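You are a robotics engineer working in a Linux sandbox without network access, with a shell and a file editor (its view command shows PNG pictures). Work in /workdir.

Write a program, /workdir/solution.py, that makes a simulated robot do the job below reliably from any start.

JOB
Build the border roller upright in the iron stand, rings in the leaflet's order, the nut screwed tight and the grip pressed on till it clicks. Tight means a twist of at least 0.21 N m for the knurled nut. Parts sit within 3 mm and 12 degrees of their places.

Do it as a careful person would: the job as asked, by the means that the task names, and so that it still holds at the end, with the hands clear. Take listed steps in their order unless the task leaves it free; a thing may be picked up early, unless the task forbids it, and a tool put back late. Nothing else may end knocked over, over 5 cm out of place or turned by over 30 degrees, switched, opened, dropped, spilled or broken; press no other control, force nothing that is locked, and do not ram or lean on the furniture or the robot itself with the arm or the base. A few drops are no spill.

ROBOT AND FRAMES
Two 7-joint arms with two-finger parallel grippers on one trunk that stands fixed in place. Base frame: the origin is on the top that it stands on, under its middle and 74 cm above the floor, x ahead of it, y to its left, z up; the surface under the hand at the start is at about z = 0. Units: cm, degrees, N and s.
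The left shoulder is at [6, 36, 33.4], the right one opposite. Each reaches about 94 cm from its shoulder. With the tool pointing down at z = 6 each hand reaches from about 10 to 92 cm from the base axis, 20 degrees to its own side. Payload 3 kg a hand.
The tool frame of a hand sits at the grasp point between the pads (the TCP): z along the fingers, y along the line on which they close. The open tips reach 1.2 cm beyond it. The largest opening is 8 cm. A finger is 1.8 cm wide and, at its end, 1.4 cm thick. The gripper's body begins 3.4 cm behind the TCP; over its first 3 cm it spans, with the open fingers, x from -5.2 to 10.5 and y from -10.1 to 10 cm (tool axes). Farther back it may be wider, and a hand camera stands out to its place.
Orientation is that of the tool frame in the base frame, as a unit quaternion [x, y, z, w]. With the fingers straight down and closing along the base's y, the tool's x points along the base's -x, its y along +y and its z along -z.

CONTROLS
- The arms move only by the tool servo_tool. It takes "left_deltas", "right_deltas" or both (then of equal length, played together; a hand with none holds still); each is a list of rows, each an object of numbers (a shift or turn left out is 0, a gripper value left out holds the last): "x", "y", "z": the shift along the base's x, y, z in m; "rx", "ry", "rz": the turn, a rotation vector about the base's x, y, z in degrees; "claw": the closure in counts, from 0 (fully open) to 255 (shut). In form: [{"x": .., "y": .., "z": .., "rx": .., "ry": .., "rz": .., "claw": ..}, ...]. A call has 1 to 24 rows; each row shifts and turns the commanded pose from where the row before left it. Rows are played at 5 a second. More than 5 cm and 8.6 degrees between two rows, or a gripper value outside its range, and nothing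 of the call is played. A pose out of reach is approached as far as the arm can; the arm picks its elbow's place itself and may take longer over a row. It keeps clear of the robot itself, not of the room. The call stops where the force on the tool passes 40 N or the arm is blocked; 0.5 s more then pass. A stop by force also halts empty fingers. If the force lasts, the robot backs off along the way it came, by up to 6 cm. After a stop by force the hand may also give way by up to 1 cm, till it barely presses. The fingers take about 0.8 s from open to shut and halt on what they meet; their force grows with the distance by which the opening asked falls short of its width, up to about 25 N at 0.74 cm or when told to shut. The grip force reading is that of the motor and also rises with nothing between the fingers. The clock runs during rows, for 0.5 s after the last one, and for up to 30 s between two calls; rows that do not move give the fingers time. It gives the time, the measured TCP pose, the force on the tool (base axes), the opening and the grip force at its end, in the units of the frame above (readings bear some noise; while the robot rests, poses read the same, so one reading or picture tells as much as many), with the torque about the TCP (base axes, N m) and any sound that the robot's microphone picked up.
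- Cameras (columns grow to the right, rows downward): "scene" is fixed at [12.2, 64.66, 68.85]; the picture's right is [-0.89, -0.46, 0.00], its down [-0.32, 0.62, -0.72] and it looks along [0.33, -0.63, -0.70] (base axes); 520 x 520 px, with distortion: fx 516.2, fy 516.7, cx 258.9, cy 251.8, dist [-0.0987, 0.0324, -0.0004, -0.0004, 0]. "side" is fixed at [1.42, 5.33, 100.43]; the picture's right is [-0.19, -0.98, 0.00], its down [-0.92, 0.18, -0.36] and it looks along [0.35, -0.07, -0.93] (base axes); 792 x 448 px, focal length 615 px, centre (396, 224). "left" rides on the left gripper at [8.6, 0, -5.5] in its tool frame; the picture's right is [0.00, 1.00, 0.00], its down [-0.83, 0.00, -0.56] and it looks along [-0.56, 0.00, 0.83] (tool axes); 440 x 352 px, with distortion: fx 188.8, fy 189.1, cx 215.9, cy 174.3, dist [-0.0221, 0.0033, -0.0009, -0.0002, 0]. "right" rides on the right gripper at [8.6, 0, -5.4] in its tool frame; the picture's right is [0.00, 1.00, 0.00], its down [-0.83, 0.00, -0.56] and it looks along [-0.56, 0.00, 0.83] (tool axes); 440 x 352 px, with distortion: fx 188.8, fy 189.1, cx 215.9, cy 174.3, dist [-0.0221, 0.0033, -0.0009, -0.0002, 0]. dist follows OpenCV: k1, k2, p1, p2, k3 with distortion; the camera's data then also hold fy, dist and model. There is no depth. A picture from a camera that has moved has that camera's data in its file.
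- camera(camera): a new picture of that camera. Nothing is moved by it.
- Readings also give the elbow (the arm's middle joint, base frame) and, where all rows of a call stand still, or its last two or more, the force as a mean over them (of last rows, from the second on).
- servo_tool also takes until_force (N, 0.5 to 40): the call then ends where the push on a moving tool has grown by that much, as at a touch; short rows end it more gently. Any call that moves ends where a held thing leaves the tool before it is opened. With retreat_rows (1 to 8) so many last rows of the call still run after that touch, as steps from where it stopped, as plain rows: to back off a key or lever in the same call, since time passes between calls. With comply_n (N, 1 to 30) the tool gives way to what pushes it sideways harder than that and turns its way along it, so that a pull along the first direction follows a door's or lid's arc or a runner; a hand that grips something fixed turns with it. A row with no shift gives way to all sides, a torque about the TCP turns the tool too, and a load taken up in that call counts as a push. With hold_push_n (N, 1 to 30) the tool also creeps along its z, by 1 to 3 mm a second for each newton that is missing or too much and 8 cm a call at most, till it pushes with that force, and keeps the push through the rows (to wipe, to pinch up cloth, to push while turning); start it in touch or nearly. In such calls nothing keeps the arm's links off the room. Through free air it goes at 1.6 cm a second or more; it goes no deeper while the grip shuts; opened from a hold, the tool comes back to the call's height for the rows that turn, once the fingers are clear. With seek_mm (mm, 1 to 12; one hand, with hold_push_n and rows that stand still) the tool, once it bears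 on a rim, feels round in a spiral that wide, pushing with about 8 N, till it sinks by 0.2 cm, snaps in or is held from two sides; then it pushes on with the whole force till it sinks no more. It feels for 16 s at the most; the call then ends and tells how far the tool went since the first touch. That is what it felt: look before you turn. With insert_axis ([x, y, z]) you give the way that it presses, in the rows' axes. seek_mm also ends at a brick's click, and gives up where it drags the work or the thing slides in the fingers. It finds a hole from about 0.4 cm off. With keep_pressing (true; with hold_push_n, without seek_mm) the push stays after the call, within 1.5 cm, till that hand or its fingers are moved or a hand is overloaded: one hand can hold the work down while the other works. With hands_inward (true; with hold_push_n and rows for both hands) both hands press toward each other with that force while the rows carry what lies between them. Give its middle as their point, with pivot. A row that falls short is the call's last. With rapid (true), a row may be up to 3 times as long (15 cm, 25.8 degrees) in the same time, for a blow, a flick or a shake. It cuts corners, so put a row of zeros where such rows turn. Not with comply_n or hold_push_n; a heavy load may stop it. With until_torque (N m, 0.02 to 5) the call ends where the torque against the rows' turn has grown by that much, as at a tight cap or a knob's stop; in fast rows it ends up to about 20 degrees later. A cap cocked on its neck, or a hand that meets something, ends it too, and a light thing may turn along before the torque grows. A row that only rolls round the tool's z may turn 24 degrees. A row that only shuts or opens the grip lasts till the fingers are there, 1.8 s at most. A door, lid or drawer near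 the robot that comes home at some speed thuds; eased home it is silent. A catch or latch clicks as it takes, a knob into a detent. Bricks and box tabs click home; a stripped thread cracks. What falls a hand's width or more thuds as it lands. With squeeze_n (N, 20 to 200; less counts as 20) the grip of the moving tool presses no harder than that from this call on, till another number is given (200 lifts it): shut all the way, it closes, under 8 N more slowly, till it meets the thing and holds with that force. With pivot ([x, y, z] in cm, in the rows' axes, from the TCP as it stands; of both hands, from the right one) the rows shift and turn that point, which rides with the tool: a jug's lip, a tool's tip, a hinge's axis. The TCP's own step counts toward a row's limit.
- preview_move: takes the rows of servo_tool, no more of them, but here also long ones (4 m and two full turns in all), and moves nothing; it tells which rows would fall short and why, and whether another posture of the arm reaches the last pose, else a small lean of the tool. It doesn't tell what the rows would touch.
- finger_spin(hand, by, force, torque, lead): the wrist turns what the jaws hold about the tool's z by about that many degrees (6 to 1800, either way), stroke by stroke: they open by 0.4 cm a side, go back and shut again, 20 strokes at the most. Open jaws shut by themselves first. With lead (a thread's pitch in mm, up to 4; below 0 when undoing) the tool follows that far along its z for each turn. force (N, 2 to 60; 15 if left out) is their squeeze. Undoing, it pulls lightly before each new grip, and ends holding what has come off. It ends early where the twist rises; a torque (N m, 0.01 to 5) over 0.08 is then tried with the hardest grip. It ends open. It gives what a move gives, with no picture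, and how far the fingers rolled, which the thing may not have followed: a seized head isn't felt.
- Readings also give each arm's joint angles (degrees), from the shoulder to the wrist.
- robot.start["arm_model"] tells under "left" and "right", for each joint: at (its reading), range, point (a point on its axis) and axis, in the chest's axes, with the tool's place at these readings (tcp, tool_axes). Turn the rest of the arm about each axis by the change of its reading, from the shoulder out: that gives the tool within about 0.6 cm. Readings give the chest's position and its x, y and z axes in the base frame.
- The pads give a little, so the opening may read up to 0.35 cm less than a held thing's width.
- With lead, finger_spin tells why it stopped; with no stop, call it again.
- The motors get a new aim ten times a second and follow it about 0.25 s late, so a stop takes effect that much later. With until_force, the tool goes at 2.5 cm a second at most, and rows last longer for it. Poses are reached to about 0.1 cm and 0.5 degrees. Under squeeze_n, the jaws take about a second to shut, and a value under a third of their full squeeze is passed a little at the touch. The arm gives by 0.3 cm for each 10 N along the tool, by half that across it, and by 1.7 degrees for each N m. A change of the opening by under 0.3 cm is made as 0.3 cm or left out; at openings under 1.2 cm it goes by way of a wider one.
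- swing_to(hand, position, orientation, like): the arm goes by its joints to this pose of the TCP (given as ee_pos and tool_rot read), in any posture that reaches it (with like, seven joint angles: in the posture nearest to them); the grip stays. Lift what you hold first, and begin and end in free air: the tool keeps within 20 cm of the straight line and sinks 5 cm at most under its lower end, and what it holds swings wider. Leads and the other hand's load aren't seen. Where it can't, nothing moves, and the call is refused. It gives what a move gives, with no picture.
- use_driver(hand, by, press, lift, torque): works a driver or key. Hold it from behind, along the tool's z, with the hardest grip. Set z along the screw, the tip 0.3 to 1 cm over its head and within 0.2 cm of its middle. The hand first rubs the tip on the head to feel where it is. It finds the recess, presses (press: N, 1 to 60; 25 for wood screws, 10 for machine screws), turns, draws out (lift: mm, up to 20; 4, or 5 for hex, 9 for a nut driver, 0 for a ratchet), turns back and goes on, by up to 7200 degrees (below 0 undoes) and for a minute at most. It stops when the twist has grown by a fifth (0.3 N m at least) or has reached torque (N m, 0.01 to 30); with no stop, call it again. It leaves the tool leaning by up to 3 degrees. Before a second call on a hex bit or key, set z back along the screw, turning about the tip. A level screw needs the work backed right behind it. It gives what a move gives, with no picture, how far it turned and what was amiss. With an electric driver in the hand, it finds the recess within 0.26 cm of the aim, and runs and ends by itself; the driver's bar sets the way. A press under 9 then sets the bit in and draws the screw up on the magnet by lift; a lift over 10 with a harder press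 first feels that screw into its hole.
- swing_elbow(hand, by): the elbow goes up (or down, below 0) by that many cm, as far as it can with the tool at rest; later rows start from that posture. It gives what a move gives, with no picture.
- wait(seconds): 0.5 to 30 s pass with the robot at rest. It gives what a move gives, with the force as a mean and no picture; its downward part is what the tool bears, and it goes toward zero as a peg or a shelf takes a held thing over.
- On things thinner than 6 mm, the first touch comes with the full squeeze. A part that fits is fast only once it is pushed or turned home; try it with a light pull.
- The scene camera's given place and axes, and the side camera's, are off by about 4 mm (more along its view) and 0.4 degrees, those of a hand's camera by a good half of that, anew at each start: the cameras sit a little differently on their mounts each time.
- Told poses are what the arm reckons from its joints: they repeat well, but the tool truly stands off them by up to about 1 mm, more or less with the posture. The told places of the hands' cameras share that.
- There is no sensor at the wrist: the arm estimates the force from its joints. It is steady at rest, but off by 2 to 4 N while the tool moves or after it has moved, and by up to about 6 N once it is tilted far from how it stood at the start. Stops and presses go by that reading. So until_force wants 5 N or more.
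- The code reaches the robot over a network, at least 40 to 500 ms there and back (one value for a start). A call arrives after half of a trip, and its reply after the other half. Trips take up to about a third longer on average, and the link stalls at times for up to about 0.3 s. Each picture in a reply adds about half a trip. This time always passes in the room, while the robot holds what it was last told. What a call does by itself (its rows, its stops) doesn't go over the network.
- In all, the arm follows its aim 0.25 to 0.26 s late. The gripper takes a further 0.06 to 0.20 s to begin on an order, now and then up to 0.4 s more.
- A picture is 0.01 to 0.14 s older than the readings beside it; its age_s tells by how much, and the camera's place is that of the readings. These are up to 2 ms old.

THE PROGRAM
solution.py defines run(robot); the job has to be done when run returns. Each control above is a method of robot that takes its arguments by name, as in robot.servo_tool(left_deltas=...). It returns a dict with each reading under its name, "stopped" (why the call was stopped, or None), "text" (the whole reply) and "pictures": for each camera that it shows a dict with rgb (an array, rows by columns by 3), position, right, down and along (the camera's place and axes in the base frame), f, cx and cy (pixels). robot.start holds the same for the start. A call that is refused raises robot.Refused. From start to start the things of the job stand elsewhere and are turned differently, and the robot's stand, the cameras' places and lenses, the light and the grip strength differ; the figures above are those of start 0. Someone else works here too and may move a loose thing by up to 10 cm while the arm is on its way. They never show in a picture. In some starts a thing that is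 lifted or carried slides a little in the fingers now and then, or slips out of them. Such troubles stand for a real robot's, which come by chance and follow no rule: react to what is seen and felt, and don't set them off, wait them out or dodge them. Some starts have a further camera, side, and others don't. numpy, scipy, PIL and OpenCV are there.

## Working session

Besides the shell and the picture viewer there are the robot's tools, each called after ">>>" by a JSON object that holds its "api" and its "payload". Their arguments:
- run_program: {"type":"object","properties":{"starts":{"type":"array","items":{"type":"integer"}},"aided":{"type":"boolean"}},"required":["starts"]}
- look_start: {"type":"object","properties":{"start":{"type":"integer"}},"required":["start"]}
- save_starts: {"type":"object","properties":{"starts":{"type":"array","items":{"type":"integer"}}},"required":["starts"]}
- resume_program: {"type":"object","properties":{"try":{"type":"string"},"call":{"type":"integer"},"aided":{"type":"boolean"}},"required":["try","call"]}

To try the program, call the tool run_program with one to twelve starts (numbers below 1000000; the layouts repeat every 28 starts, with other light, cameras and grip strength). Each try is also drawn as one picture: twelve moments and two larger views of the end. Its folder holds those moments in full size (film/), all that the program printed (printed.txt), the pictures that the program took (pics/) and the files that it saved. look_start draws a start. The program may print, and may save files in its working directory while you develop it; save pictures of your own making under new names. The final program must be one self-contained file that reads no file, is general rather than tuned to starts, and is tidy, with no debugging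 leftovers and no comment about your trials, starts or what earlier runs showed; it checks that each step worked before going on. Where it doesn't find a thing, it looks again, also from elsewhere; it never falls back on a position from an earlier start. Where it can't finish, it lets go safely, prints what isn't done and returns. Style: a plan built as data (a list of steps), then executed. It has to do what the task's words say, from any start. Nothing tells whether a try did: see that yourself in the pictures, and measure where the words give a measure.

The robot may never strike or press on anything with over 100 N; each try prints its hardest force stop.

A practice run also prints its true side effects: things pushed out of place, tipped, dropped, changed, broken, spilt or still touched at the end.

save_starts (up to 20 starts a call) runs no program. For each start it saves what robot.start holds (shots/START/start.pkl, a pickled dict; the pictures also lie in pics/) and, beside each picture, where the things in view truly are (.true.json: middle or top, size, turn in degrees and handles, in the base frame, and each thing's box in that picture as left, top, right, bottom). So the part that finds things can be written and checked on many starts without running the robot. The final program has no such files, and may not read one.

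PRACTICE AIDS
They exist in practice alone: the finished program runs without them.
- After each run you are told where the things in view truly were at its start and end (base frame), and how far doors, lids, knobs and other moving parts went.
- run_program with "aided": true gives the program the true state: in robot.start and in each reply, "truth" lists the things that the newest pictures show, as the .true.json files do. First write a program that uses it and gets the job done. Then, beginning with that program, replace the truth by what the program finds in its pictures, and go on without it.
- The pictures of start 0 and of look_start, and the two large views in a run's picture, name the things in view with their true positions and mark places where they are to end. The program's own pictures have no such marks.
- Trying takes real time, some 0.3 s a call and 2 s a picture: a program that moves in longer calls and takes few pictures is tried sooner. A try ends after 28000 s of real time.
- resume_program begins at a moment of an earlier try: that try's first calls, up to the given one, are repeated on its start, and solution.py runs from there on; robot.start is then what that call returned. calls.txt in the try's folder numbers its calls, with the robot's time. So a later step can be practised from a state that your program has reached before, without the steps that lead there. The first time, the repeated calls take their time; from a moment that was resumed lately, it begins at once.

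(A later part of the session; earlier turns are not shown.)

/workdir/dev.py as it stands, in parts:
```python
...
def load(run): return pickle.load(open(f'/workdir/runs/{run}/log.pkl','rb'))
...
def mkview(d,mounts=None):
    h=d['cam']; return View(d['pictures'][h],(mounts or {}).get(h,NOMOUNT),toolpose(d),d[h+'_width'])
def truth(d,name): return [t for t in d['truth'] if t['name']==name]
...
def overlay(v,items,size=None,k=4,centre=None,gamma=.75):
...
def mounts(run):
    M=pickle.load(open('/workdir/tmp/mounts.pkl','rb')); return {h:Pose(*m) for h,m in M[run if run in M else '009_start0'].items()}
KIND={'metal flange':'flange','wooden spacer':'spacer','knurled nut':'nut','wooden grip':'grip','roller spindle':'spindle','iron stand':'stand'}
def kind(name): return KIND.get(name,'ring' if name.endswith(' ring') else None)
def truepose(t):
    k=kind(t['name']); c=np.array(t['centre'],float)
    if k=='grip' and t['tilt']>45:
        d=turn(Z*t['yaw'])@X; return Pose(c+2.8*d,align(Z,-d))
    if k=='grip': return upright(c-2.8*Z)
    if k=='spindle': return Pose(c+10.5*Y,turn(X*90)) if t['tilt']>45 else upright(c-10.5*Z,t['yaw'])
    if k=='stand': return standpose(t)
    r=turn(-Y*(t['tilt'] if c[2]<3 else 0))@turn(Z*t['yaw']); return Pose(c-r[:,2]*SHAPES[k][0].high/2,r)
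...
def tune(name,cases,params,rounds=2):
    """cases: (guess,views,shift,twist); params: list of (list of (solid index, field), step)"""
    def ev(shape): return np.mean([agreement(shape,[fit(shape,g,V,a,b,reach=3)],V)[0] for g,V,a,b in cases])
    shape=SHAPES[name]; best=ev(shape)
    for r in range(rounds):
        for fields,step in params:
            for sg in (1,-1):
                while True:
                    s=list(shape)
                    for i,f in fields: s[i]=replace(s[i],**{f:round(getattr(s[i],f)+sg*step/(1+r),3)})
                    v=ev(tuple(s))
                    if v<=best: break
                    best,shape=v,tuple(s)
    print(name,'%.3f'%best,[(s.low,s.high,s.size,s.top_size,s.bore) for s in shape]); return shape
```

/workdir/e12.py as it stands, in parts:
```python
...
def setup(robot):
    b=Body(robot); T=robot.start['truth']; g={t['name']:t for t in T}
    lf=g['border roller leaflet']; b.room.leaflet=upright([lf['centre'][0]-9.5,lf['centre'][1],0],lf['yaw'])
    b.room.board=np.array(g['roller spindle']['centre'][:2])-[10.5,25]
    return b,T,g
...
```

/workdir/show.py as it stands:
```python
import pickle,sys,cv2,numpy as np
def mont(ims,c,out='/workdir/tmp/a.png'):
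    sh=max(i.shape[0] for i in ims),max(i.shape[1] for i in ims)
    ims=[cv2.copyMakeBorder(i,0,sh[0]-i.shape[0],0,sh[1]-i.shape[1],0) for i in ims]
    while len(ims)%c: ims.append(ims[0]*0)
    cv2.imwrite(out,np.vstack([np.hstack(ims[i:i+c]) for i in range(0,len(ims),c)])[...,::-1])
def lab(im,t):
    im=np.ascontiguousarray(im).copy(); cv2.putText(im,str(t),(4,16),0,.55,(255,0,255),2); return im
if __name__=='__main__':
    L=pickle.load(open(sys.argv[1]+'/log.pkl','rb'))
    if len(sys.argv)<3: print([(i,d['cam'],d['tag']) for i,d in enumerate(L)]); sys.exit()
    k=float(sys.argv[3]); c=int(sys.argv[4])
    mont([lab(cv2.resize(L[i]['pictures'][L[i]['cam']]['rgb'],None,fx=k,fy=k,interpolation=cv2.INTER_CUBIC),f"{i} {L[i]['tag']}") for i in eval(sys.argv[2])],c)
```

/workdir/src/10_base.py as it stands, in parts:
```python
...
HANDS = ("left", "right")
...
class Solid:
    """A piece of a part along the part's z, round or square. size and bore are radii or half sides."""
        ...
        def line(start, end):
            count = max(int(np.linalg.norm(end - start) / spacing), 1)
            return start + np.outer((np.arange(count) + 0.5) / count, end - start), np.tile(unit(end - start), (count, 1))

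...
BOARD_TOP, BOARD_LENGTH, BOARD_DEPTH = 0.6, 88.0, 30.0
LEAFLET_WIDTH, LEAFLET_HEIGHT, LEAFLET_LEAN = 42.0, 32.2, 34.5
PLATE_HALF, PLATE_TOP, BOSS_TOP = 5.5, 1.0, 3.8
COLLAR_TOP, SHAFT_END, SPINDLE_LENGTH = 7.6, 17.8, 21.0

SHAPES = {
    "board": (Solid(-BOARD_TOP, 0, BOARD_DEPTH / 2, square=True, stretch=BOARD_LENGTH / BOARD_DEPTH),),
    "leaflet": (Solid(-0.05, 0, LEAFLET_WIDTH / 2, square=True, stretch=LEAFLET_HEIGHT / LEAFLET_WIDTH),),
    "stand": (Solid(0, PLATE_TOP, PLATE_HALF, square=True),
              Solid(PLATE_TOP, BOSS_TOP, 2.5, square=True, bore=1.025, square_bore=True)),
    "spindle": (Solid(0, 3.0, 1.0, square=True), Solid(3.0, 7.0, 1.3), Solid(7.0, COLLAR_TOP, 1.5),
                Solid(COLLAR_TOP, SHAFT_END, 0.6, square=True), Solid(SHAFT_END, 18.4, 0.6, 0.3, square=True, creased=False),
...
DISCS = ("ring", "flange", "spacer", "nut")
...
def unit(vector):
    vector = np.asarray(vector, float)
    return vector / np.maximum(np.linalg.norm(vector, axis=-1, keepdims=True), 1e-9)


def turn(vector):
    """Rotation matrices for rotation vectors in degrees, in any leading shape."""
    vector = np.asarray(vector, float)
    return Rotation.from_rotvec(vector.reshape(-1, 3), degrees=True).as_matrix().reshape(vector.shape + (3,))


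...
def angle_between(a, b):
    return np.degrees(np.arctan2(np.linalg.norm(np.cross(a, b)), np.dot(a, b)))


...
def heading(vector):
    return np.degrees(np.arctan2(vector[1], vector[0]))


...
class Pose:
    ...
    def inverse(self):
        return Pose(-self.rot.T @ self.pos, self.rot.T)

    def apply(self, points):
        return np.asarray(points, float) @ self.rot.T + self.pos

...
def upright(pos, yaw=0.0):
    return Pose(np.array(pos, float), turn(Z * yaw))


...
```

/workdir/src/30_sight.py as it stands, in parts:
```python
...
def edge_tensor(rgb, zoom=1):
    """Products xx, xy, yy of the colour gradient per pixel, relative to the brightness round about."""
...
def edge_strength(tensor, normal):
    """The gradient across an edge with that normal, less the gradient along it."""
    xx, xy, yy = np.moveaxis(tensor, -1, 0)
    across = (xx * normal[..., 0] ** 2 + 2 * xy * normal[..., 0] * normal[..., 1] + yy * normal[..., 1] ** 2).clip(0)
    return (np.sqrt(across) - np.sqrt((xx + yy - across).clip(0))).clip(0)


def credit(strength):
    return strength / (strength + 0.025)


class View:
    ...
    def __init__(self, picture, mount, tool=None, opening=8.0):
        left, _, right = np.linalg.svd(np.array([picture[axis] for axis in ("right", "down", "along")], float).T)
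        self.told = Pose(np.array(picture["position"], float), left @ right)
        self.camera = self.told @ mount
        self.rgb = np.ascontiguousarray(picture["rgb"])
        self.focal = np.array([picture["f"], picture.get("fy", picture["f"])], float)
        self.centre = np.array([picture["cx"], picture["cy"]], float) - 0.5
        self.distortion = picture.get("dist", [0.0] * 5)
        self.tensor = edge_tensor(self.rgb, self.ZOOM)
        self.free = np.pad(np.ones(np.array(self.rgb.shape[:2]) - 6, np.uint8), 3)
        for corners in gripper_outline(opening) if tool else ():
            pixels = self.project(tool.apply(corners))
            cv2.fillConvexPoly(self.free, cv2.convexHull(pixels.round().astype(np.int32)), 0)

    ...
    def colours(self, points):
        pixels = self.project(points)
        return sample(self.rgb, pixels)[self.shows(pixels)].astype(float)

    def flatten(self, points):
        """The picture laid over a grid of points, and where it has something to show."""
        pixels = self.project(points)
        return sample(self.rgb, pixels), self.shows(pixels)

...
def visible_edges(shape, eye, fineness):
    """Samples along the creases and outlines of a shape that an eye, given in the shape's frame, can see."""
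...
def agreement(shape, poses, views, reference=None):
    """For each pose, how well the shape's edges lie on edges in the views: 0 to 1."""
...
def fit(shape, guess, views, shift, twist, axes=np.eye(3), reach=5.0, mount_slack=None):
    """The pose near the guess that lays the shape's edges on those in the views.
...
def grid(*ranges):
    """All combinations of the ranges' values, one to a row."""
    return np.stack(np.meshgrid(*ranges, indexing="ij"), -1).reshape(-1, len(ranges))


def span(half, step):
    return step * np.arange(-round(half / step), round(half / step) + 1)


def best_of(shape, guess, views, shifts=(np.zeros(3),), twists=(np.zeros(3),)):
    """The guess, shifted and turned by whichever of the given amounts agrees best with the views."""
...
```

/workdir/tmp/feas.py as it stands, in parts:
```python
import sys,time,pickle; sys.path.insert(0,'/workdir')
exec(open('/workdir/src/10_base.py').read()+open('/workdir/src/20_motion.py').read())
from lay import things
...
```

```bash
cd /workdir && python3 - <<'EOF'
s=open('src/10_base.py').read()
a=s.index('    "spindle": (Solid'); b=s.index('DISCS = ')
s=s[:a]+'''    "spindle": (Solid(0, 2.9, 1.0, square=True), Solid(2.9, 7.0, 1.23), Solid(7.0, COLLAR_TOP, 1.43),
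                Solid(COLLAR_TOP, SHAFT_END, 0.6, square=True), Solid(SHAFT_END, 18.4, 0.6, 0.3, square=True, creased=False),
                Solid(18.4, SPINDLE_LENGTH, 0.37)),
    "ring": (Solid(0, 1.2, 2.3, bore=0.61, square_bore=True),),
    "flange": (Solid(0, 0.8, 2.18, bore=0.87),),
    "spacer": (Solid(0, 0.8, 1.79, bore=0.87),),
    "nut": (Solid(0, 1.0, 1.5, bore=0.41),),
    "grip": (Solid(0, 1.9, 1.01, bore=0.41), Solid(1.9, 2.7, 1.01, 1.31, creased=False), Solid(2.7, 4.9, 1.31, creased=False),
             Solid(4.9, 5.5, 1.31, 1.1, creased=False), Solid(5.5, 6.0, 1.1, 0.7, creased=False),
             Solid(6.0, 6.2, 0.7, 0.1, creased=False)),
}
'''+s[b:]
s=s.replace("7.6, 17.8, 21.0","7.6, 17.9, 21.0")
open('src/10_base.py','w').write(s)
EOF
python3 - <<'EOF'
from dev import *
D={}
for r in ['009_start0']+[f'020_start{s}' for s in (30,45,52,55,37,48)]:
    L=load(r); M=mounts(r); T=L[0]['truth']; ref={}
    bc=np.array(truth(L[0],'roller spindle')[0]['centre'])-[10.5,25,1.6]
    st=pickle.load(open(f'runs/{r}/start.pkl','rb'))['truth']
    for h in HANDS:
        V=[mkview(d,M) for d in L if d['tag']=='survey' and d['cam']==h]
        ref[h]=np.median(np.vstack([v.colours(bc+grid(span(13,2),span(42,2),[0])) for v in V]),0)
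        print(r,h,ref[h],end=' | ')
    print()
    for d in L:
        if d['tag'].split()[0] not in('survey','hover') or (r[:3]=='009' and d['call']>60): continue
        v=mkview(d,M)
        for t in st:
            k=kind(t['name'])
            if k in DISCS or k in('grip','stand'):
                p=truepose(t); s=SHAPES[k][0]; a=np.radians(np.arange(0,360,20)); rad=(s.size+s.bore*1.3)/2 if k!='stand' else 4.5
                pts=p.apply(np.c_[rad*np.cos(a),rad*np.sin(a),0*a+s.high]) if k!='grip' else p.apply(np.c_[0*a,0*a,3+a/3])
                c=v.colours(pts)
                if len(c)>14 and np.linalg.norm(v.camera.pos-p.pos)<50:
                    c=np.log((np.median(c,0)+8)/(ref[d['cam']]+8)); D.setdefault(t['name'],[]).append([c[0]-c[1],c[2]-c[1],c.mean()])
for k,v in D.items():
    v=np.array(v); print('%-14s'%k,len(v),np.median(v,0),v.min(0),v.max(0))
EOF
```

```text
009_start0 left [178. 149. 101.] | 009_start0 right [214. 182. 125.] | 
020_start30 left [187. 144.  95.] | 020_start30 right [192. 154. 106.] | 
020_start45 left [202. 171. 120.] | 020_start45 right [195. 160. 113.] | 
020_start52 left [197. 167. 118.] | 020_start52 right [215.5 183.  133. ] | 
020_start55 left [190.5 159.  112. ] | 020_start55 right [244. 184. 126.] | 
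020_start37 left [207. 170. 116.] | 020_start37 right [230. 187. 126.] | 
020_start48 left [197.5 162.  110. ] | 020_start48 right [213. 165. 108.] | 
iron stand     41 [-0.16  0.32 -0.62] [-0.17  0.29 -1.17] [-0.13  0.34 -0.39]
metal flange   100 [-0.14  0.29  0.08] [-0.27  0.24 -0.87] [-0.11  0.37  0.58]
wooden spacer  186 [-0.05  0.06  0.16] [-0.25 -0.03 -0.7 ] [0.01 0.12 0.36]
dot ring       39 [ 0.7   0.09 -0.51] [ 0.64  0.01 -1.31] [ 0.75  0.13 -0.35]
diamond ring   45 [ 0.07 -0.81 -0.19] [-0.02 -1.05 -0.99] [ 0.14 -0.65 -0.01]
bar ring       53 [-0.48  0.7  -0.38] [-0.52  0.65 -0.82] [-0.43  0.74 -0.22]
leaf ring      46 [-0.67 -0.1  -0.38] [-0.73 -0.13 -0.7 ] [-0.61 -0.05 -0.23]
knurled nut    50 [ 0.08 -0.51 -0.45] [-0.21 -0.69 -1.37] [0.12 0.35 0.39]
cross ring     38 [ 0.23  0.79 -0.34] [ 0.2   0.76 -0.63] [ 0.28  0.85 -0.13]
wooden grip    51 [ 0.15 -0.16 -0.27] [-0.09 -0.31 -1.06] [0.2  0.02 0.03]
```

```bash
cd /workdir && cat > src/35_find.py <<'EOF'


# ---------------------------------------------------------------- finding the parts

TINTS = {"red": (0.85, -0.22), "yellow": (0.22, -1.1), "green": (-0.52, -0.41), "blue": (-0.33, 0.39), "purple": (0.38, 0.48),
         "board": (0.15, -0.31), "stand": (0.0, 0.0), "flange": (0.0, 0.0), "spacer": (0.1, -0.25), "nut": (0.2, -0.7),
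         "grip": (0.3, -0.47), "spindle": (0.0, 0.0)}
RING_COLOURS = ("red", "yellow", "green", "blue", "purple")
SCAN_YAWS = {"ring": range(0, 90, 22), "flange": [0], "spacer": [0], "nut": [0], "stand": range(0, 90, 4),
             "grip": range(0, 360, 10), "spindle": range(0, 360, 3)}


@dataclass(eq=False)
class Part:
    """name is the kind, or the colour of a ring."""
    kind: str
    name: str
    pose: Pose
    score: float = 0.0

    @property
    def shape(self):
        return SHAPES[self.kind]

    @property
    def middle(self):
        return self.pose.apply(Z * self.shape[-1].high / 2)

    def balls(self):
        """Centres, in the part's frame, and radii of balls that roughly fill it."""
        if self.kind in DISCS:
            return np.array([(0, 0, self.shape[0].high / 2, self.shape[0].size)])
        return np.array([(0, 0, z, 1.4) for z in np.arange(1, self.shape[-1].high, 2.0)])

    def cylinders(self):
        """Upright cylinders that cover it, as the room takes them."""
        if self.kind == "stand":
            corners = self.pose.apply(grid([-3, 3], [-3, 3], [PLATE_TOP]))
            return [(x, y, 3.3, z) for x, y, z in corners] + [(*self.pose.pos[:2], 3.3, self.pose.pos[2] + BOSS_TOP)]
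        rise = self.shape[0].high / 2 + self.shape[0].size * np.sin(np.radians(self.pose.tilt)) if self.kind in DISCS else 1.4
        return [(x, y, ball[3], z + rise) for ball, (x, y, z) in zip(self.balls(), self.pose.apply(self.balls()[:, :3]))]


def resting(kind, middle, yaw, ground=BOARD_TOP):
    """The pose of a part that lies with its middle over that point."""
    if kind not in ("spindle", "grip"):
        return upright([*middle[:2], ground], yaw)
    rot = turn(Z * yaw) @ turn(Y * 90)
    height = 1.6 if kind == "spindle" else 1.3
    return Pose(np.array([*middle[:2], ground + height]) - rot[:, 2] * SHAPES[kind][-1].high / 2, rot)


def scan(view, kind, low, high, keep, step=0.2):
    """The places between two corners where a part seen from above best matches the view: (score, middle, yaw)."""
    height = {"spindle": 2.5, "grip": 1.8}.get(kind, 1.4)
    rim = int(np.ceil(max(SHAPES[kind][-1].high / 2, 1.5 * SHAPES[kind][0].size) / step)) + 2
    xs, ys = (np.arange(a - rim * step, b + rim * step, step) for a, b in zip(low, high))
    image, shown = view.flatten(grid(xs, ys, [height]).reshape(len(xs), len(ys), 3))
    tensor, shown = edge_tensor(image), ndimage.binary_erosion(shown, iterations=2)
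    ways = np.arange(0, 180, 15)
    maps = [(200 * np.where(shown, credit(edge_strength(tensor, (turn(Z * way) @ X)[1::-1])), 0.1)).astype(np.uint16) for way in ways]
    rows, columns = len(xs) - 2 * rim, len(ys) - 2 * rim
    pose = resting(kind, np.zeros(2), 0)
    points, tangents = visible_edges(SHAPES[kind], pose.inverse().apply(500 * Z), 0.0005)
    chosen = np.flatnonzero((np.abs(pose.apply(points)[:, 2] - height) < 1.2) & (np.abs(tangents @ pose.rot[2]) < 0.5))
    chosen = chosen[::len(chosen) // 70 + 1]
    best, best_yaw = np.zeros((rows, columns), np.uint16), np.zeros((rows, columns), np.int16)
    for yaw in SCAN_YAWS[kind]:
        pose = resting(kind, np.zeros(2), yaw)
        cells = (pose.apply(points[chosen])[:, :2] / step).round().astype(int) + rim
        bins = np.round((heading(pose.rot @ tangents[chosen].T) + 90) / 15).astype(int) % len(ways)
        total = np.zeros_like(best)
        for (i, j), way in zip(cells, bins):
            total += maps[way][i:i + rows, j:j + columns]
        best_yaw[total > best] = yaw
        best = np.maximum(best, total)
    peaks = np.argwhere((best == cv2.dilate(best, np.ones((13, 13), np.uint8))) & (best > 0.3 * 200 * len(chosen)))
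    found = [(best[i, j] / 200 / len(chosen), np.array([xs[i + rim], ys[j + rim]]), best_yaw[i, j]) for i, j in peaks]
    return sorted(found, key=lambda entry: -entry[0])[:keep]


def tint(colours, white=np.ones(3)):
    """Logarithms of red over green and of blue over green."""
    logs = np.log((np.asarray(colours, float) + 8) / white)
    return logs[..., ::2] - logs[..., 1:2]


def face_points(kind):
    """Points, in a part's frame, where its own colour shows from above."""
    if kind in ("spindle", "grip"):
        return np.outer(np.linspace(*((9, 17) if kind == "spindle" else (3, 5.5)), 12), Z)
    solid = SHAPES[kind][0]
    radius = 4.5 if kind == "stand" else (solid.size + 1.3 * solid.bore) / 2
    return turn(np.outer(np.arange(0, 360, 20), Z)) @ (radius * X) + solid.high * Z


def judge(kind, pose, views):
    """The part at that pose, named by its colour and scored by its edges and its colour in the two best views."""
    entries = []
    for view in views:
        colours = view.colours(pose.apply(face_points(kind)))
        if len(colours) < 6:
            continue
        colour = np.median(colours, axis=0)
        misses = {name: np.linalg.norm(tint(colour, view.white) - TINTS[name]) for name in (RING_COLOURS if kind == "ring" else [kind])}
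        name = min(misses, key=misses.get)
        glaring = colour.min() > 200 and kind in ("nut", "flange", "spacer")
        slack = 0.5 if kind in ("ring", "nut") else 0.25
        likeness = 0.9 if glaring else 1 / (1 + (misses[name] / slack) ** 4)
        entries.append((agreement(SHAPES[kind], [pose], [view])[0] * likeness, name))
    entries = sorted(entries, reverse=True)[:2]
    return Part(kind, entries[0][1], pose, np.mean([score for score, _ in entries])) if entries else Part(kind, kind, pose)


def settle_guess(kind, guess, views, slack=0.5):
    """A lying part's pose, fitted from a rough guess."""
    if kind == "stand":
        return fit(SHAPES[kind], guess, views, (slack, slack, 0.05), (0, 0, 5))
    if kind in DISCS:
        pose = fit(SHAPES[kind], guess, views, (slack, slack, 0.3), (7, 7, 0), reach=4)
        if kind == "ring":
            pose = best_of(SHAPES[kind], pose, views, twists=np.outer(span(42, 6), pose.axis))
            pose = fit(SHAPES[kind], pose, views, 0.1, (3, 3, 6), reach=2)
        return pose
    axes = np.array([unit(np.cross(Z, guess.axis)), unit(guess.axis * [1, 1, 0]), Z]).T
    return fit(SHAPES[kind], guess, views, (slack, slack, 0.3), (3, 3 * (kind == "spindle"), 6), axes, reach=4)


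def detect(views, wanted, low, high, ground):
    """The best-matching parts in the views that don't overlap, no more of each name than wanted."""
    candidates = []
    for kind in {"ring" if name in RING_COLOURS else name for name in wanted}:
        count = sum(name == kind or (name in RING_COLOURS and kind == "ring") for name in wanted)
        spots = sorted((spot for view in views for spot in scan(view, kind, low, high, count + 5)), key=lambda spot: -spot[0])
        tried = []
        for _, middle, yaw in spots:
            if len(tried) < 2 * count + 6 and all(np.linalg.norm(middle - other) > 1.5 for other in tried):
                guess = resting(kind, middle, yaw, ground(middle))
                if judge(kind, guess, views).score > 0.15:
                    tried.append(middle)
                    candidates.append(judge(kind, settle_guess(kind, guess, views), views))
    found, missing = [], list(wanted)
    for part in sorted(candidates, key=lambda part: -part.score):
        apart = all(np.linalg.norm((part.middle - other.middle)[:2]) > 2.4 for other in found)
        if part.name in missing and apart and part.score > LEAST_SCORE:
            missing.remove(part.name)
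            found.append(part)
    detect.candidates = candidates
    return found


LEAST_SCORE = 0.3


def find_board(views, near):
    """The board, which lies under the given point with its length across the robot's front."""
    shape, pose = SHAPES["board"], upright([*near[:2], BOARD_TOP])
    pose = best_of(shape, pose, views, np.outer(span(12, 0.25), X), np.outer(span(5, 0.5), Z))
    pose = best_of(shape, pose, views, np.outer(span(30, 0.25), pose.rot[:, 1]))
    return fit(shape, pose, views, (0.5, 0.5, 0), (0, 0, 1))


def sheet_of(foot):
    """The leaflet's sheet (x to the reader's right, y up the page) from the middle of its lower edge."""
    rot = foot.rot @ turn(X * (90 - LEAFLET_LEAN))
    return Pose(foot.pos + rot[:, 1] * LEAFLET_HEIGHT / 2, rot)


def foot_of(sheet):
    return upright(sheet.apply(-Y * LEAFLET_HEIGHT / 2) * [1, 1, 0], sheet.yaw)


def find_leaflet(views, board):
    """The sheet that leans behind the board."""
    shape, guess = SHAPES["leaflet"], sheet_of(upright(board.apply(X * (BOARD_DEPTH / 2 + 4)) * [1, 1, 0], board.yaw - 90))
    pose = best_of(shape, guess, views, grid(span(5, 0.4), span(16, 0.4), [0]), np.outer(span(3, 1.5), Z))
    return fit(shape, pose, views, (0.5, 0.5, 0.1), (0.5, 0.5, 2))
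EOF
python3 - <<'EOF'
s=open('src/30_sight.py').read()
s=s.replace("        self.free = np.pad","        self.white = np.ones(3)\n        self.free = np.pad")
open('src/30_sight.py','w').write(s)
EOF
cat > t_survey.py <<'EOF'
from dev import *
WANT=list(RING_COLOURS)+['flange']*2+['spacer']*4+['nut','grip','spindle']
NAME={'bar ring':'blue','dot ring':'red','leaf ring':'green','diamond ring':'yellow','cross ring':'purple'}
for r in sys.argv[1:]:
    L=load(r); st=pickle.load(open(f'runs/{r}/start.pkl','rb'))['truth']; t0=time.time()
    ds=[d for d in L if d['tag']=='survey'][:6]; V=[mkview(d) for d in ds]
    S=detect(V,['stand'],(15,-35),(60,35),lambda m:.6); print(r,'stand',S[0].pose.pos,'%.2f'%S[0].score,['%.2f'%c.score for c in detect.candidates])
    B=find_board(V,S[0].pose.pos); bc=np.array([t for t in st if t['name']=='roller spindle'][0]['centre'])-[10.5,25,1.6]
    lf=[t for t in st if t['name']=='border roller leaflet'][0]; F=find_leaflet(V,B)
    print('  board',B.pos-bc,'%.1f %.2f'%(B.yaw,agreement(SHAPES['board'],[B],V)[0]),'leaflet',F.pos-lf['centre'],'%.1f %.2f'%(F.yaw-lf['yaw'],agreement(SHAPES['leaflet'],[F],V)[0]),'%.1fs'%(time.time()-t0))
    for h in HANDS:
        W=[v for v,d in zip(V,ds) if d['cam']==h]; c=np.median(np.vstack([v.colours(B.apply(grid(span(13,2),span(42,2),[0]))) for v in W]),0)
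        for v in W: v.white=(c+8)/np.exp([TINTS['board'][0],0,TINTS['board'][1]])
    ground=lambda m: .6*(np.abs(B.inverse().apply([*m,0])[:2])<[15,44]).all()
    P=detect(V,WANT,(2,-62),(64,56),ground); out=[]
    for t in st:
        k=kind(t['name'])
        if k and k!='stand':
            c=[p for p in P if p.name==NAME.get(t['name'],k)]; tp=truepose(t); m=tp.apply(Z*SHAPES[k][-1].high/2)
            if not c: out.append('MISSING '+k); continue
            p=min(c,key=lambda p:np.linalg.norm(p.middle-m)); out.append('%s %.2f e%.1f a%.0f'%(p.name,p.score,np.linalg.norm(p.middle-m),angle_between(p.pose.axis,tp.axis)))
    print('  ',' | '.join(out))
    false=[c for c in detect.candidates if c not in P]; 
    print('   rejected:',[(c.name,'%.2f'%c.score,'dup' if min(np.linalg.norm((c.middle-p.middle)[:2]) for p in P)<2.4 else c.middle[:2].round().tolist()) for c in sorted(false,key=lambda c:-c.score)[:7]],'%.1fs'%(time.time()-t0))
EOF
python3 t_survey.py 009_start0 020_start30 020_start45 020_start52 020_start55 020_start37 020_start48
```

```text
009_start0 stand [37.29 -2.09  0.61] 0.78 ['0.78', '0.35', '0.40', '0.22', '0.41', '0.26', '0.25', '0.21']
  board [0.31 0.03 0.  ] -0.1 0.83 leaflet [-0.05 -0.47  0.05] -0.4 0.76 3.3s
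   spindle 0.63 e0.4 a2 | flange 0.78 e0.3 a1 | blue 0.86 e0.3 a2 | spacer 0.75 e0.3 a6 | red 0.90 e0.3 a3 | spacer 0.77 e0.4 a8 | green 0.85 e0.3 a0 | spacer 0.81 e0.3 a1 | yellow 0.88 e0.3 a1 | spacer 0.82 e0.4 a0 | purple 0.87 e0.5 a2 | flange 0.78 e0.3 a1 | nut 0.74 e0.3 a4 | grip 0.68 e0.3 a2
   rejected: [('spacer', '0.59', 'dup'), ('spacer', '0.54', 'dup'), ('spindle', '0.51', [55.0, -6.0]), ('red', '0.51', [14.0, -62.0]), ('spacer', '0.49', 'dup'), ('grip', '0.47', [48.0, 30.0]), ('nut', '0.47', 'dup')] 12.1s
020_start30 stand [ 31.55 -10.17   0.5 ] 0.77 ['0.77', '0.34', '0.34', '0.35', '0.38', '0.35', '0.32', '0.35']
  board [-0.08 -0.08 -0.  ] 0.1 0.82 leaflet [-0.48  0.06  0.29] 0.5 0.81 4.4s
   spindle 0.63 e0.2 a0 | flange 0.79 e0.2 a2 | blue 0.87 e0.1 a2 | spacer 0.44 e0.9 a8 | red 0.86 e0.3 a6 | spacer 0.83 e0.2 a1 | green 0.86 e0.3 a1 | spacer 0.85 e0.2 a0 | yellow 0.90 e0.3 a2 | spacer 0.80 e0.2 a3 | purple 0.89 e0.2 a2 | flange 0.79 e0.1 a1 | nut 0.84 e0.2 a2 | grip 0.48 e68.4 a115
   rejected: [('spindle', '0.52', [42.0, 11.0]), ('spacer', '0.49', 'dup'), ('grip', '0.46', [38.0, -44.0]), ('blue', '0.45', 'dup'), ('spindle', '0.44', [42.0, 14.0]), ('spindle', '0.44', [49.0, -18.0]), ('spacer', '0.43', 'dup')] 13.6s
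020_start45 stand [31.8  -3.36  0.51] 0.82 ['0.82', '0.41', '0.42', '0.35', '0.40', '0.36', '0.40', '0.42']
  board [0.14 0.08 0.  ] -0.1 0.81 leaflet [-0.18  0.39  0.38] 0.7 0.81 4.2s
   spindle 0.68 e0.3 a0 | flange 0.83 e0.3 a1 | blue 0.87 e0.3 a2 | spacer 0.81 e0.4 a1 | red 0.88 e0.3 a1 | spacer 0.83 e0.3 a1 | green 0.86 e0.3 a1 | spacer 0.83 e0.3 a3 | yellow 0.89 e0.4 a3 | spacer 0.78 e0.3 a1 | purple 0.85 e0.4 a2 | flange 0.77 e0.1 a5 | nut 0.83 e0.3 a5 | grip 0.59 e0.2 a2
   rejected: [('spacer', '0.59', 'dup'), ('spindle', '0.56', [43.0, 26.0]), ('spacer', '0.52', 'dup'), ('grip', '0.50', [43.0, 31.0]), ('spindle', '0.46', [43.0, 16.0]), ('spindle', '0.45', [43.0, 19.0]), ('nut', '0.42', 'dup')] 13.2s
020_start52 stand [39.2  -6.21  0.66] 0.78 ['0.78', '0.44', '0.39', '0.44', '0.37', '0.39', '0.39', '0.36']
  board [ 0.18 -0.34  0.  ] -0.0 0.80 leaflet [ 0.3  -0.18  0.48] 0.2 0.82 4.2s
   spindle 0.66 e0.5 a1 | flange 0.80 e0.7 a1 | blue 0.86 e0.3 a4 | spacer 0.72 e0.6 a1 | red 0.90 e0.8 a4 | spacer 0.80 e0.6 a0 | green 0.87 e0.8 a1 | spacer 0.79 e0.1 a1 | yellow 0.87 e0.7 a1 | spacer 0.77 e0.2 a3 | purple 0.88 e0.2 a1 | flange 0.77 e0.2 a1 | nut 0.76 e0.2 a4 | grip 0.61 e0.2 a28
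   rejected: [('spindle', '0.56', [43.0, 14.0]), ('spacer', '0.55', 'dup'), ('spindle', '0.52', [43.0, 11.0]), ('spacer', '0.52', 'dup'), ('spindle', '0.52', [51.0, -12.0]), ('nut', '0.49', 'dup'), ('nut', '0.48', 'dup')] 13.3s
020_start55 stand [45.45  4.36  0.81] 0.78 ['0.78', '0.42', '0.38', '0.40', '0.06', '0.40', '0.29', '0.42']
  board [-0.02 -0.11 -0.  ] -0.5 0.71 leaflet [ 0.29 -0.24  0.07] 2.0 0.69 3.3s
   spindle 0.71 e0.3 a1 | flange 0.81 e0.3 a2 | blue 0.87 e0.5 a3 | spacer 0.88 e0.3 a2 | red 0.86 e0.2 a3 | spacer 0.82 e0.4 a9 | green 0.87 e0.4 a4 | spacer 0.69 e0.5 a17 | yellow 0.87 e0.4 a10 | spacer 0.78 e0.5 a2 | purple 0.84 e0.5 a2 | flange 0.75 e0.5 a2 | nut 0.76 e0.4 a2 | grip 0.73 e0.6 a88
   rejected: [('spacer', '0.63', 'dup'), ('spacer', '0.59', [59.0, -12.0]), ('red', '0.58', [11.0, -61.0]), ('red', '0.52', [13.0, -58.0]), ('spindle', '0.51', [55.0, -15.0]), ('grip', '0.50', [48.0, 35.0]), ('spindle', '0.46', [48.0, 21.0])] 12.0s
020_start37 stand [40.2  -9.99  0.56] 0.77 ['0.77', '0.33', '0.23', '0.21', '0.33', '0.41', '0.42', '0.24']
  board [-0.21 -0.29 -0.  ] -0.1 0.66 leaflet [-2.57  0.19  0.09] 2.2 0.61 3.2s
   spindle 0.64 e0.5 a2 | flange 0.77 e0.4 a6 | blue 0.86 e0.6 a4 | spacer 0.77 e0.2 a2 | red 0.87 e0.4 a1 | spacer 0.76 e0.2 a2 | green 0.88 e0.2 a1 | spacer 0.76 e0.7 a1 | yellow 0.85 e0.2 a4 | spacer 0.76 e0.6 a2 | purple 0.88 e0.7 a1 | flange 0.75 e0.6 a1 | nut 0.72 e0.5 a12 | grip 0.55 e0.6 a11
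   rejected: [('spindle', '0.52', [53.0, -12.0]), ('spacer', '0.50', 'dup'), ('blue', '0.49', 'dup'), ('spindle', '0.49', [52.0, -30.0]), ('spacer', '0.49', 'dup'), ('grip', '0.48', [47.0, 20.0]), ('spindle', '0.47', [53.0, -10.0])] 12.5s
020_start48 stand [37.71 -2.92  0.64] 0.78 ['0.78', '0.39', '0.33', '0.45', '0.33', '0.30', '0.28', '0.16']
  board [ 0.18 -0.45  0.  ] 0.4 0.80 leaflet [-0.36  0.12  0.  ] 1.1 0.78 3.4s
   spindle 0.60 e0.4 a0 | flange 0.79 e0.3 a2 | blue 0.85 e0.3 a6 | spacer 0.70 e0.4 a2 | red 0.81 e0.3 a1 | spacer 0.76 e0.1 a1 | green 0.82 e0.1 a1 | spacer 0.80 e0.4 a1 | yellow 0.83 e0.2 a2 | spacer 0.78 e0.5 a3 | purple 0.83 e0.6 a2 | flange 0.77 e0.4 a8 | nut 0.81 e0.3 a4 | grip 0.60 e0.4 a1
   rejected: [('spacer', '0.55', 'dup'), ('spacer', '0.52', 'dup'), ('spindle', '0.49', [53.0, -21.0]), ('spindle', '0.49', [53.0, -12.0]), ('spindle', '0.48', [53.0, -9.0]), ('nut', '0.48', 'dup'), ('purple', '0.44', [16.0, -56.0])] 12.9s
```

```bash
cd /workdir && python3 - <<'EOF'
from dev import *
ims=[]
for r in [f'020_start{s}' for s in (30,45,52,55,37,48)]:
    L=load(r); M=mounts(r); t=truth(L[0],'wooden grip') or [t for t in pickle.load(open(f'runs/{r}/start.pkl','rb'))['truth'] if t['name']=='wooden grip']; c=np.array(t[0]['centre'])
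    V=[mkview(d,M) for d in L if d['tag']=='survey'][3:]
    sp=scan(V[0],'grip',c[:2]-3,c[:2]+3,2); print(r,t[0]['yaw'],[(round(s,2),m-c[:2],y) for s,m,y in sp])
    p=settle_guess('grip',resting('grip',sp[0][1],sp[0][2]),V) if sp else truepose(t[0])
    ims+=[overlay(V[0],[(SHAPES['grip'],p)],(260,260),5,c)]
    H=[mkview(d,M) for d in L if d['tag']=='hover wooden grip']
    if H: p=settle_guess('grip',p,H); ims+=[overlay(H[1],[(SHAPES['grip'],p)],(260,260),2.5,c)]; print(p.pos,p.axis,agreement(SHAPES['grip'],[p],H))
    else: ims+=[ims[0]*0]
L=load('020_start30'); M=mounts('020_start30')
ims+=[overlay(mkview(d,M),[(SHAPES['spacer'],upright([8.1,24.2,0]))],(260,260),3,np.array([8.1,24.2,0])) for d in L[:3]]
mont(ims,6)
EOF
```

```text
020_start30 -155.0 [(np.float64(0.57), array([-0.2, -0.2]), np.int16(30))]
[ 35.44 -44.53   1.67] [ 0.91  0.42 -0.03] [0.62]
020_start45 26.0 [(np.float64(0.61), array([-0.2, -0.2]), np.int16(210))]
[ 36.05 -37.5    1.71] [-0.91 -0.42 -0.04] [0.61]
020_start52 153.0 [(np.float64(0.64), array([0.2, 0. ]), np.int16(0))]
[ 28.55 -36.31   1.63] [1.   0.   0.01] [0.59]
020_start55 17.0 [(np.float64(0.49), array([-2.2, -2.2]), np.int16(280)), (np.float64(0.45), array([ 0.2, -1.8]), np.int16(100))]
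[ 52.6  -19.86   1.51] [ 0.1  -0.99 -0.03] [0.43]
020_start37 143.0 [(np.float64(0.54), array([ 0.2, -0.4]), np.int16(330))]
[ 26.55 -38.16   1.65] [ 0.88 -0.47 -0.01] [0.6]
020_start48 5.0 [(np.float64(0.59), array([-0.2,  0. ]), np.int16(180))]
[ 31.75 -38.47   1.78] [-1.   -0.08 -0.03] [0.6]
```

View /workdir/tmp/a.png

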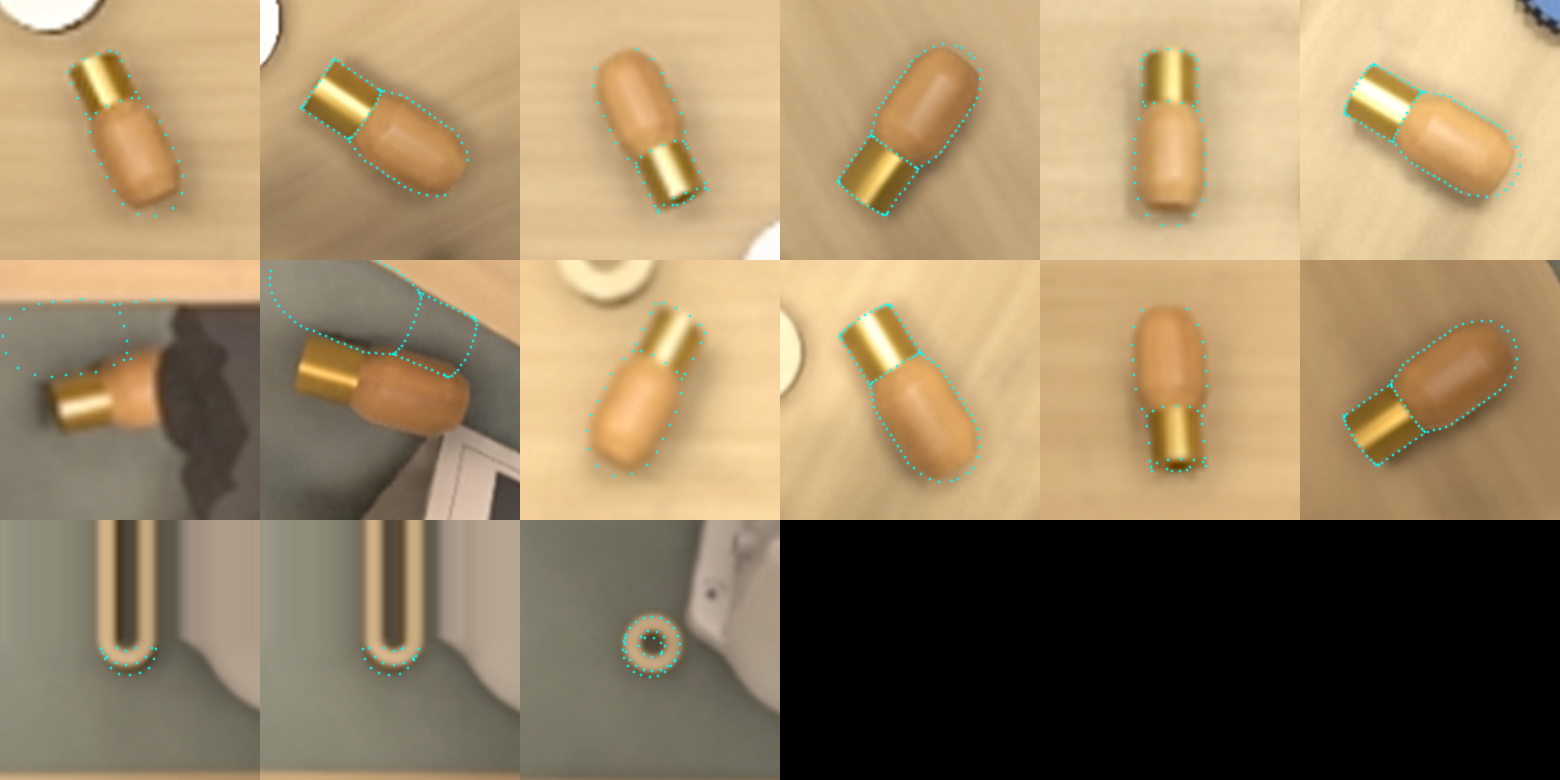

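```bash
cd /workdir && python3 - <<'EOF'
from dev import *
SHAPES['grip']=(Solid(0,1.9,1.01,bore=.41),Solid(1.9,2.6,1.01,1.31,creased=False),Solid(2.6,4.5,1.31,creased=False),Solid(4.5,5.2,1.31,1.1,creased=False),Solid(5.2,5.55,1.1,.7,creased=False),Solid(5.55,5.6,.7,.65))
cases=[]
for r in [f'020_start{s}' for s in (30,45,52,37,48)]:
    L=load(r); M=mounts(r); H=[mkview(d,M) for d in L if d['tag']=='hover wooden grip']; c=np.array(truth([d for d in L if d['tag']=='hover wooden grip'][0],'wooden grip')[0]['centre'])
    s=scan(H[0],'grip',c[:2]-3,c[:2]+3,2)[0]; p=settle_guess('grip',resting('grip',s[1],s[2]),H); cases.append((p,H,.1,(1,1,1))); print(p.apply(Z*2.8)-c)
sh=tune('grip',cases,[([(0,'high'),(1,'low')],.1),([(1,'high'),(2,'low')],.1),([(2,'high'),(3,'low')],.1),([(3,'top_size'),(4,'size')],.05),([(4,'top_size'),(5,'size'),(5,'top_size')],.1),([(4,'high'),(5,'low'),(5,'high')],.1)])
ims=[]
for r in [f'020_start{s}' for s in (30,45,55,37)]:
    L=load(r); M=mounts(r); lf=[t for t in pickle.load(open(f'runs/{r}/start.pkl','rb'))['truth'] if t['name']=='border roller leaflet'][0]
    V=[mkview(d,M) for d in L if d['tag']=='leaflet']; S=[mkview(d,M) for d in L if d['tag']=='survey']; g=sheet_of(upright([lf['centre'][0]-9.12,lf['centre'][1],0],lf['yaw']))
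    p=fit(SHAPES['leaflet'],g,V+S,(.5,.5,.3),(2,.5,2),reach=6); print(lf['centre'],lf['size'],p.pos,90-p.tilt,p.yaw,agreement(SHAPES['leaflet'],[p],V),agreement(SHAPES['leaflet'],[p],S))
    xs=np.arange(-22,22,1/18); ys=np.arange(17,-8,-1/18)
    im,_=V[r=='020_start45'].flatten(p.apply(grid(ys,xs,[0])[:,[1,0,2]].reshape(len(ys),len(xs),3))); im=im.copy()
    for x in range(-20,21,5): cv2.putText(im,str(x),(int((x+22)*18),12),0,.4,(255,0,255)); cv2.line(im,(int((x+22)*18),0),(int((x+22)*18),20),(255,0,255))
    for y in range(-6,17,2): cv2.putText(im,str(y),(0,int((17-y)*18)),0,.4,(255,0,255)); cv2.line(im,(0,int((17-y)*18)),(20,int((17-y)*18)),(255,0,255))
    ims.append(im)
mont(ims,2)
EOF
```

```text
[-0.07  0.2   0.11]
[-0.1   0.01  0.13]
[ 0.15 -0.04  0.16]
[ 0.12 -0.14  0.15]
[-0.05 -0.15  0.23]
grip 0.575 [(0, 1.9, 1.01, None, 0.41), (1.9, 2.6, 1.01, 1.31, 0.0), (2.6, 4.65, 1.31, None, 0.0), (4.65, 5.2, 1.31, 1.075, 0.0), (5.2, 5.55, 1.075, 0.75, 0.0), (5.55, 5.6, 0.75, 0.7, 0.0)]
[59.2, -7.0, 13.3] [42.0, 19.3, 26.5] [58.55 -6.91 14.09] 34.13486124504803 -89.80971635630924 [0.22] [0.85]
[59.8, -2.2, 13.3] [42.0, 19.3, 26.5] [59.21 -2.15 14.15] 34.38855440386946 -88.62502814639754 [0.19] [0.84]
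[64.2, 3.0, 13.3] [42.0, 19.3, 26.5] [64.35  3.18 14.51] 34.18749765348642 -89.2458838720429 [0.24] [0.67]
[64.1, -15.4, 13.3] [42.0, 19.3, 26.5] [ 63.56 -15.62  14.22] 34.5684945154125 -91.37172720976679 [0.21] [0.87]
```

View /workdir/tmp/a.png

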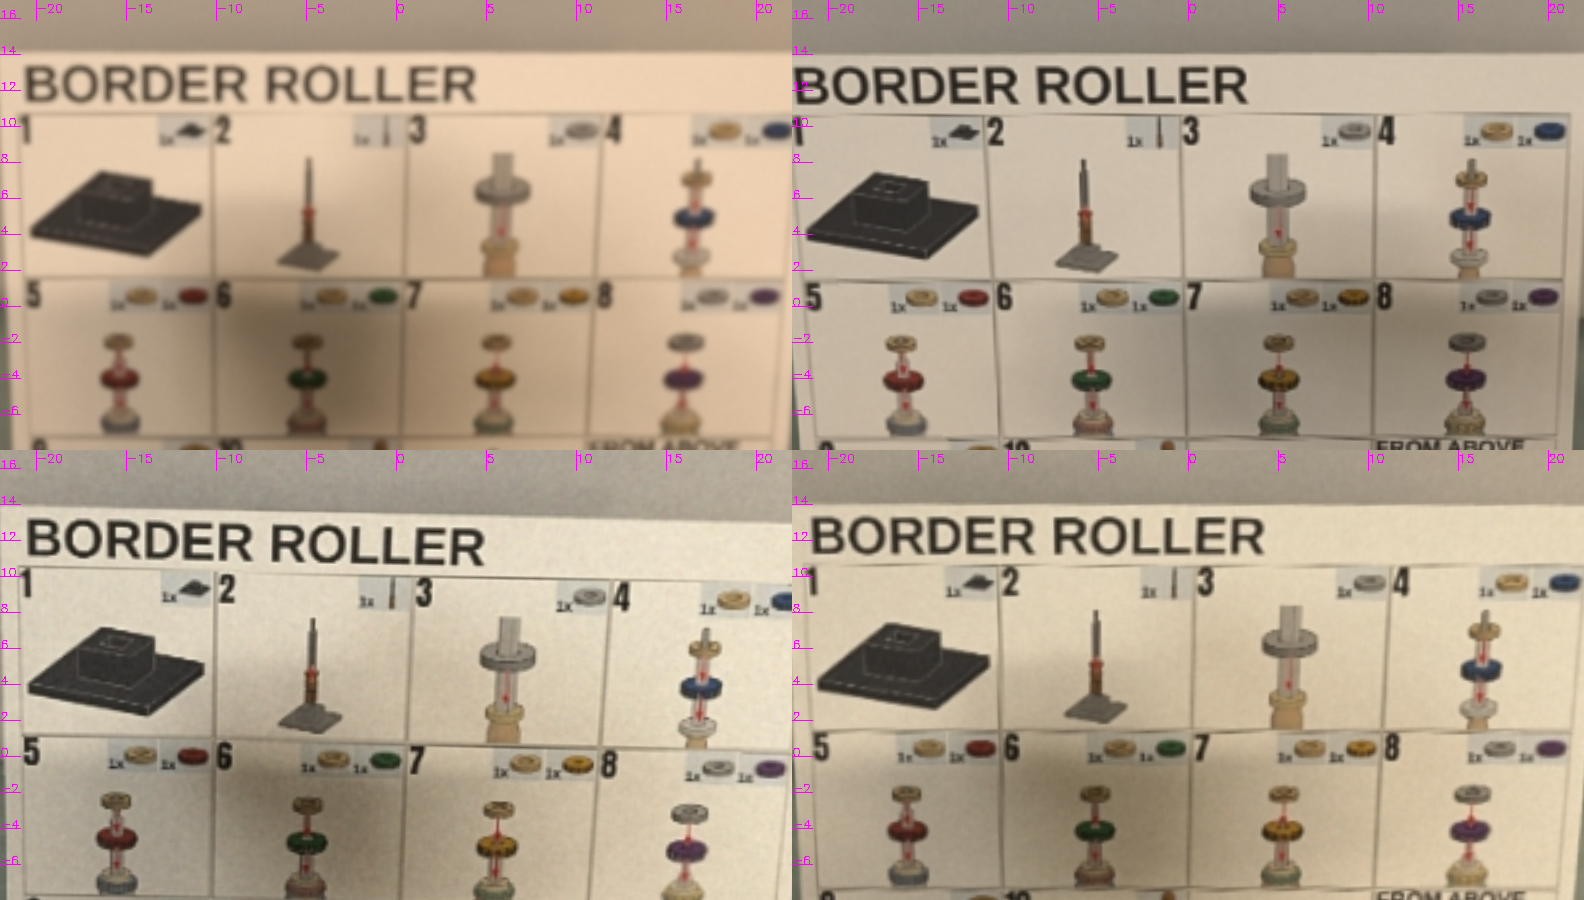

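```bash
cd /workdir && python3 - <<'EOF'
from dev import *
import dev
data=[]
for r in [f'020_start{s}' for s in (30,45,52,48)]:
    L=load(r); M=mounts(r); lf=[t for t in pickle.load(open(f'runs/{r}/start.pkl','rb'))['truth'] if t['name']=='border roller leaflet'][0]
    data.append(([mkview(d,M) for d in L if d['tag']=='leaflet'],[mkview(d,M) for d in L if d['tag']=='survey'],lf))
res=[]
for lean in (25,27.5,30,32.5):
    for Hh in (29,29.7,30.4,31.1):
        dev.LEAFLET_LEAN=lean; dev.LEAFLET_HEIGHT=Hh; shape=(Solid(-.05,0,21,square=True,stretch=Hh/42),); sc=[]
        for V,S,lf in data[:2]:
            g=dev.sheet_of(upright([lf['centre'][0]-9.65,lf['centre'][1],0.3],lf['yaw'])); p=fit(shape,g,V+S,(.5,.5,.3),(1,.3,1),reach=7); sc.append([agreement(shape,[p],V)[0],agreement(shape,[p],S)[0],90-p.tilt,*(p.apply(-Y*Hh/2)-[lf['centre'][0],lf['centre'][1],0])])
        print(lean,Hh,np.mean(sc,0))
EOF
```

```text
25 29 [ 0.4   0.86 28.19 -9.56 -0.16  0.55]
25 29.7 [ 0.61  0.84 27.69 -9.6  -0.12  0.69]
25 30.4 [ 0.53  0.85 27.97 -9.52 -0.17  0.3 ]
25 31.1 [ 0.36  0.86 28.25 -9.56 -0.15  0.55]
27.5 29 [ 0.55  0.88 29.58 -9.61 -0.17  0.67]
27.5 29.7 [ 0.77  0.87 29.59 -9.63 -0.14  0.76]
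27.5 30.4 [ 0.5   0.88 29.57 -9.61 -0.17  0.66]
27.5 31.1 [ 0.49  0.88 29.56 -9.61 -0.17  0.66]
30 29 [ 0.56  0.88 29.91 -9.64 -0.18  0.73]
30 29.7 [ 0.82  0.88 30.11 -9.67 -0.18  0.84]
30 30.4 [ 0.5   0.88 29.9  -9.64 -0.18  0.72]
30 31.1 [ 0.49  0.88 29.9  -9.64 -0.18  0.73]
32.5 29 [ 0.45  0.88 31.27 -9.68 -0.14  0.83]
32.5 29.7 [ 0.81  0.87 30.53 -9.71 -0.18  0.93]
32.5 30.4 [ 0.43  0.85 32.96 -9.62 -0.03  0.66]
32.5 31.1 [ 0.38  0.88 31.47 -9.67 -0.11  0.8 ]
```

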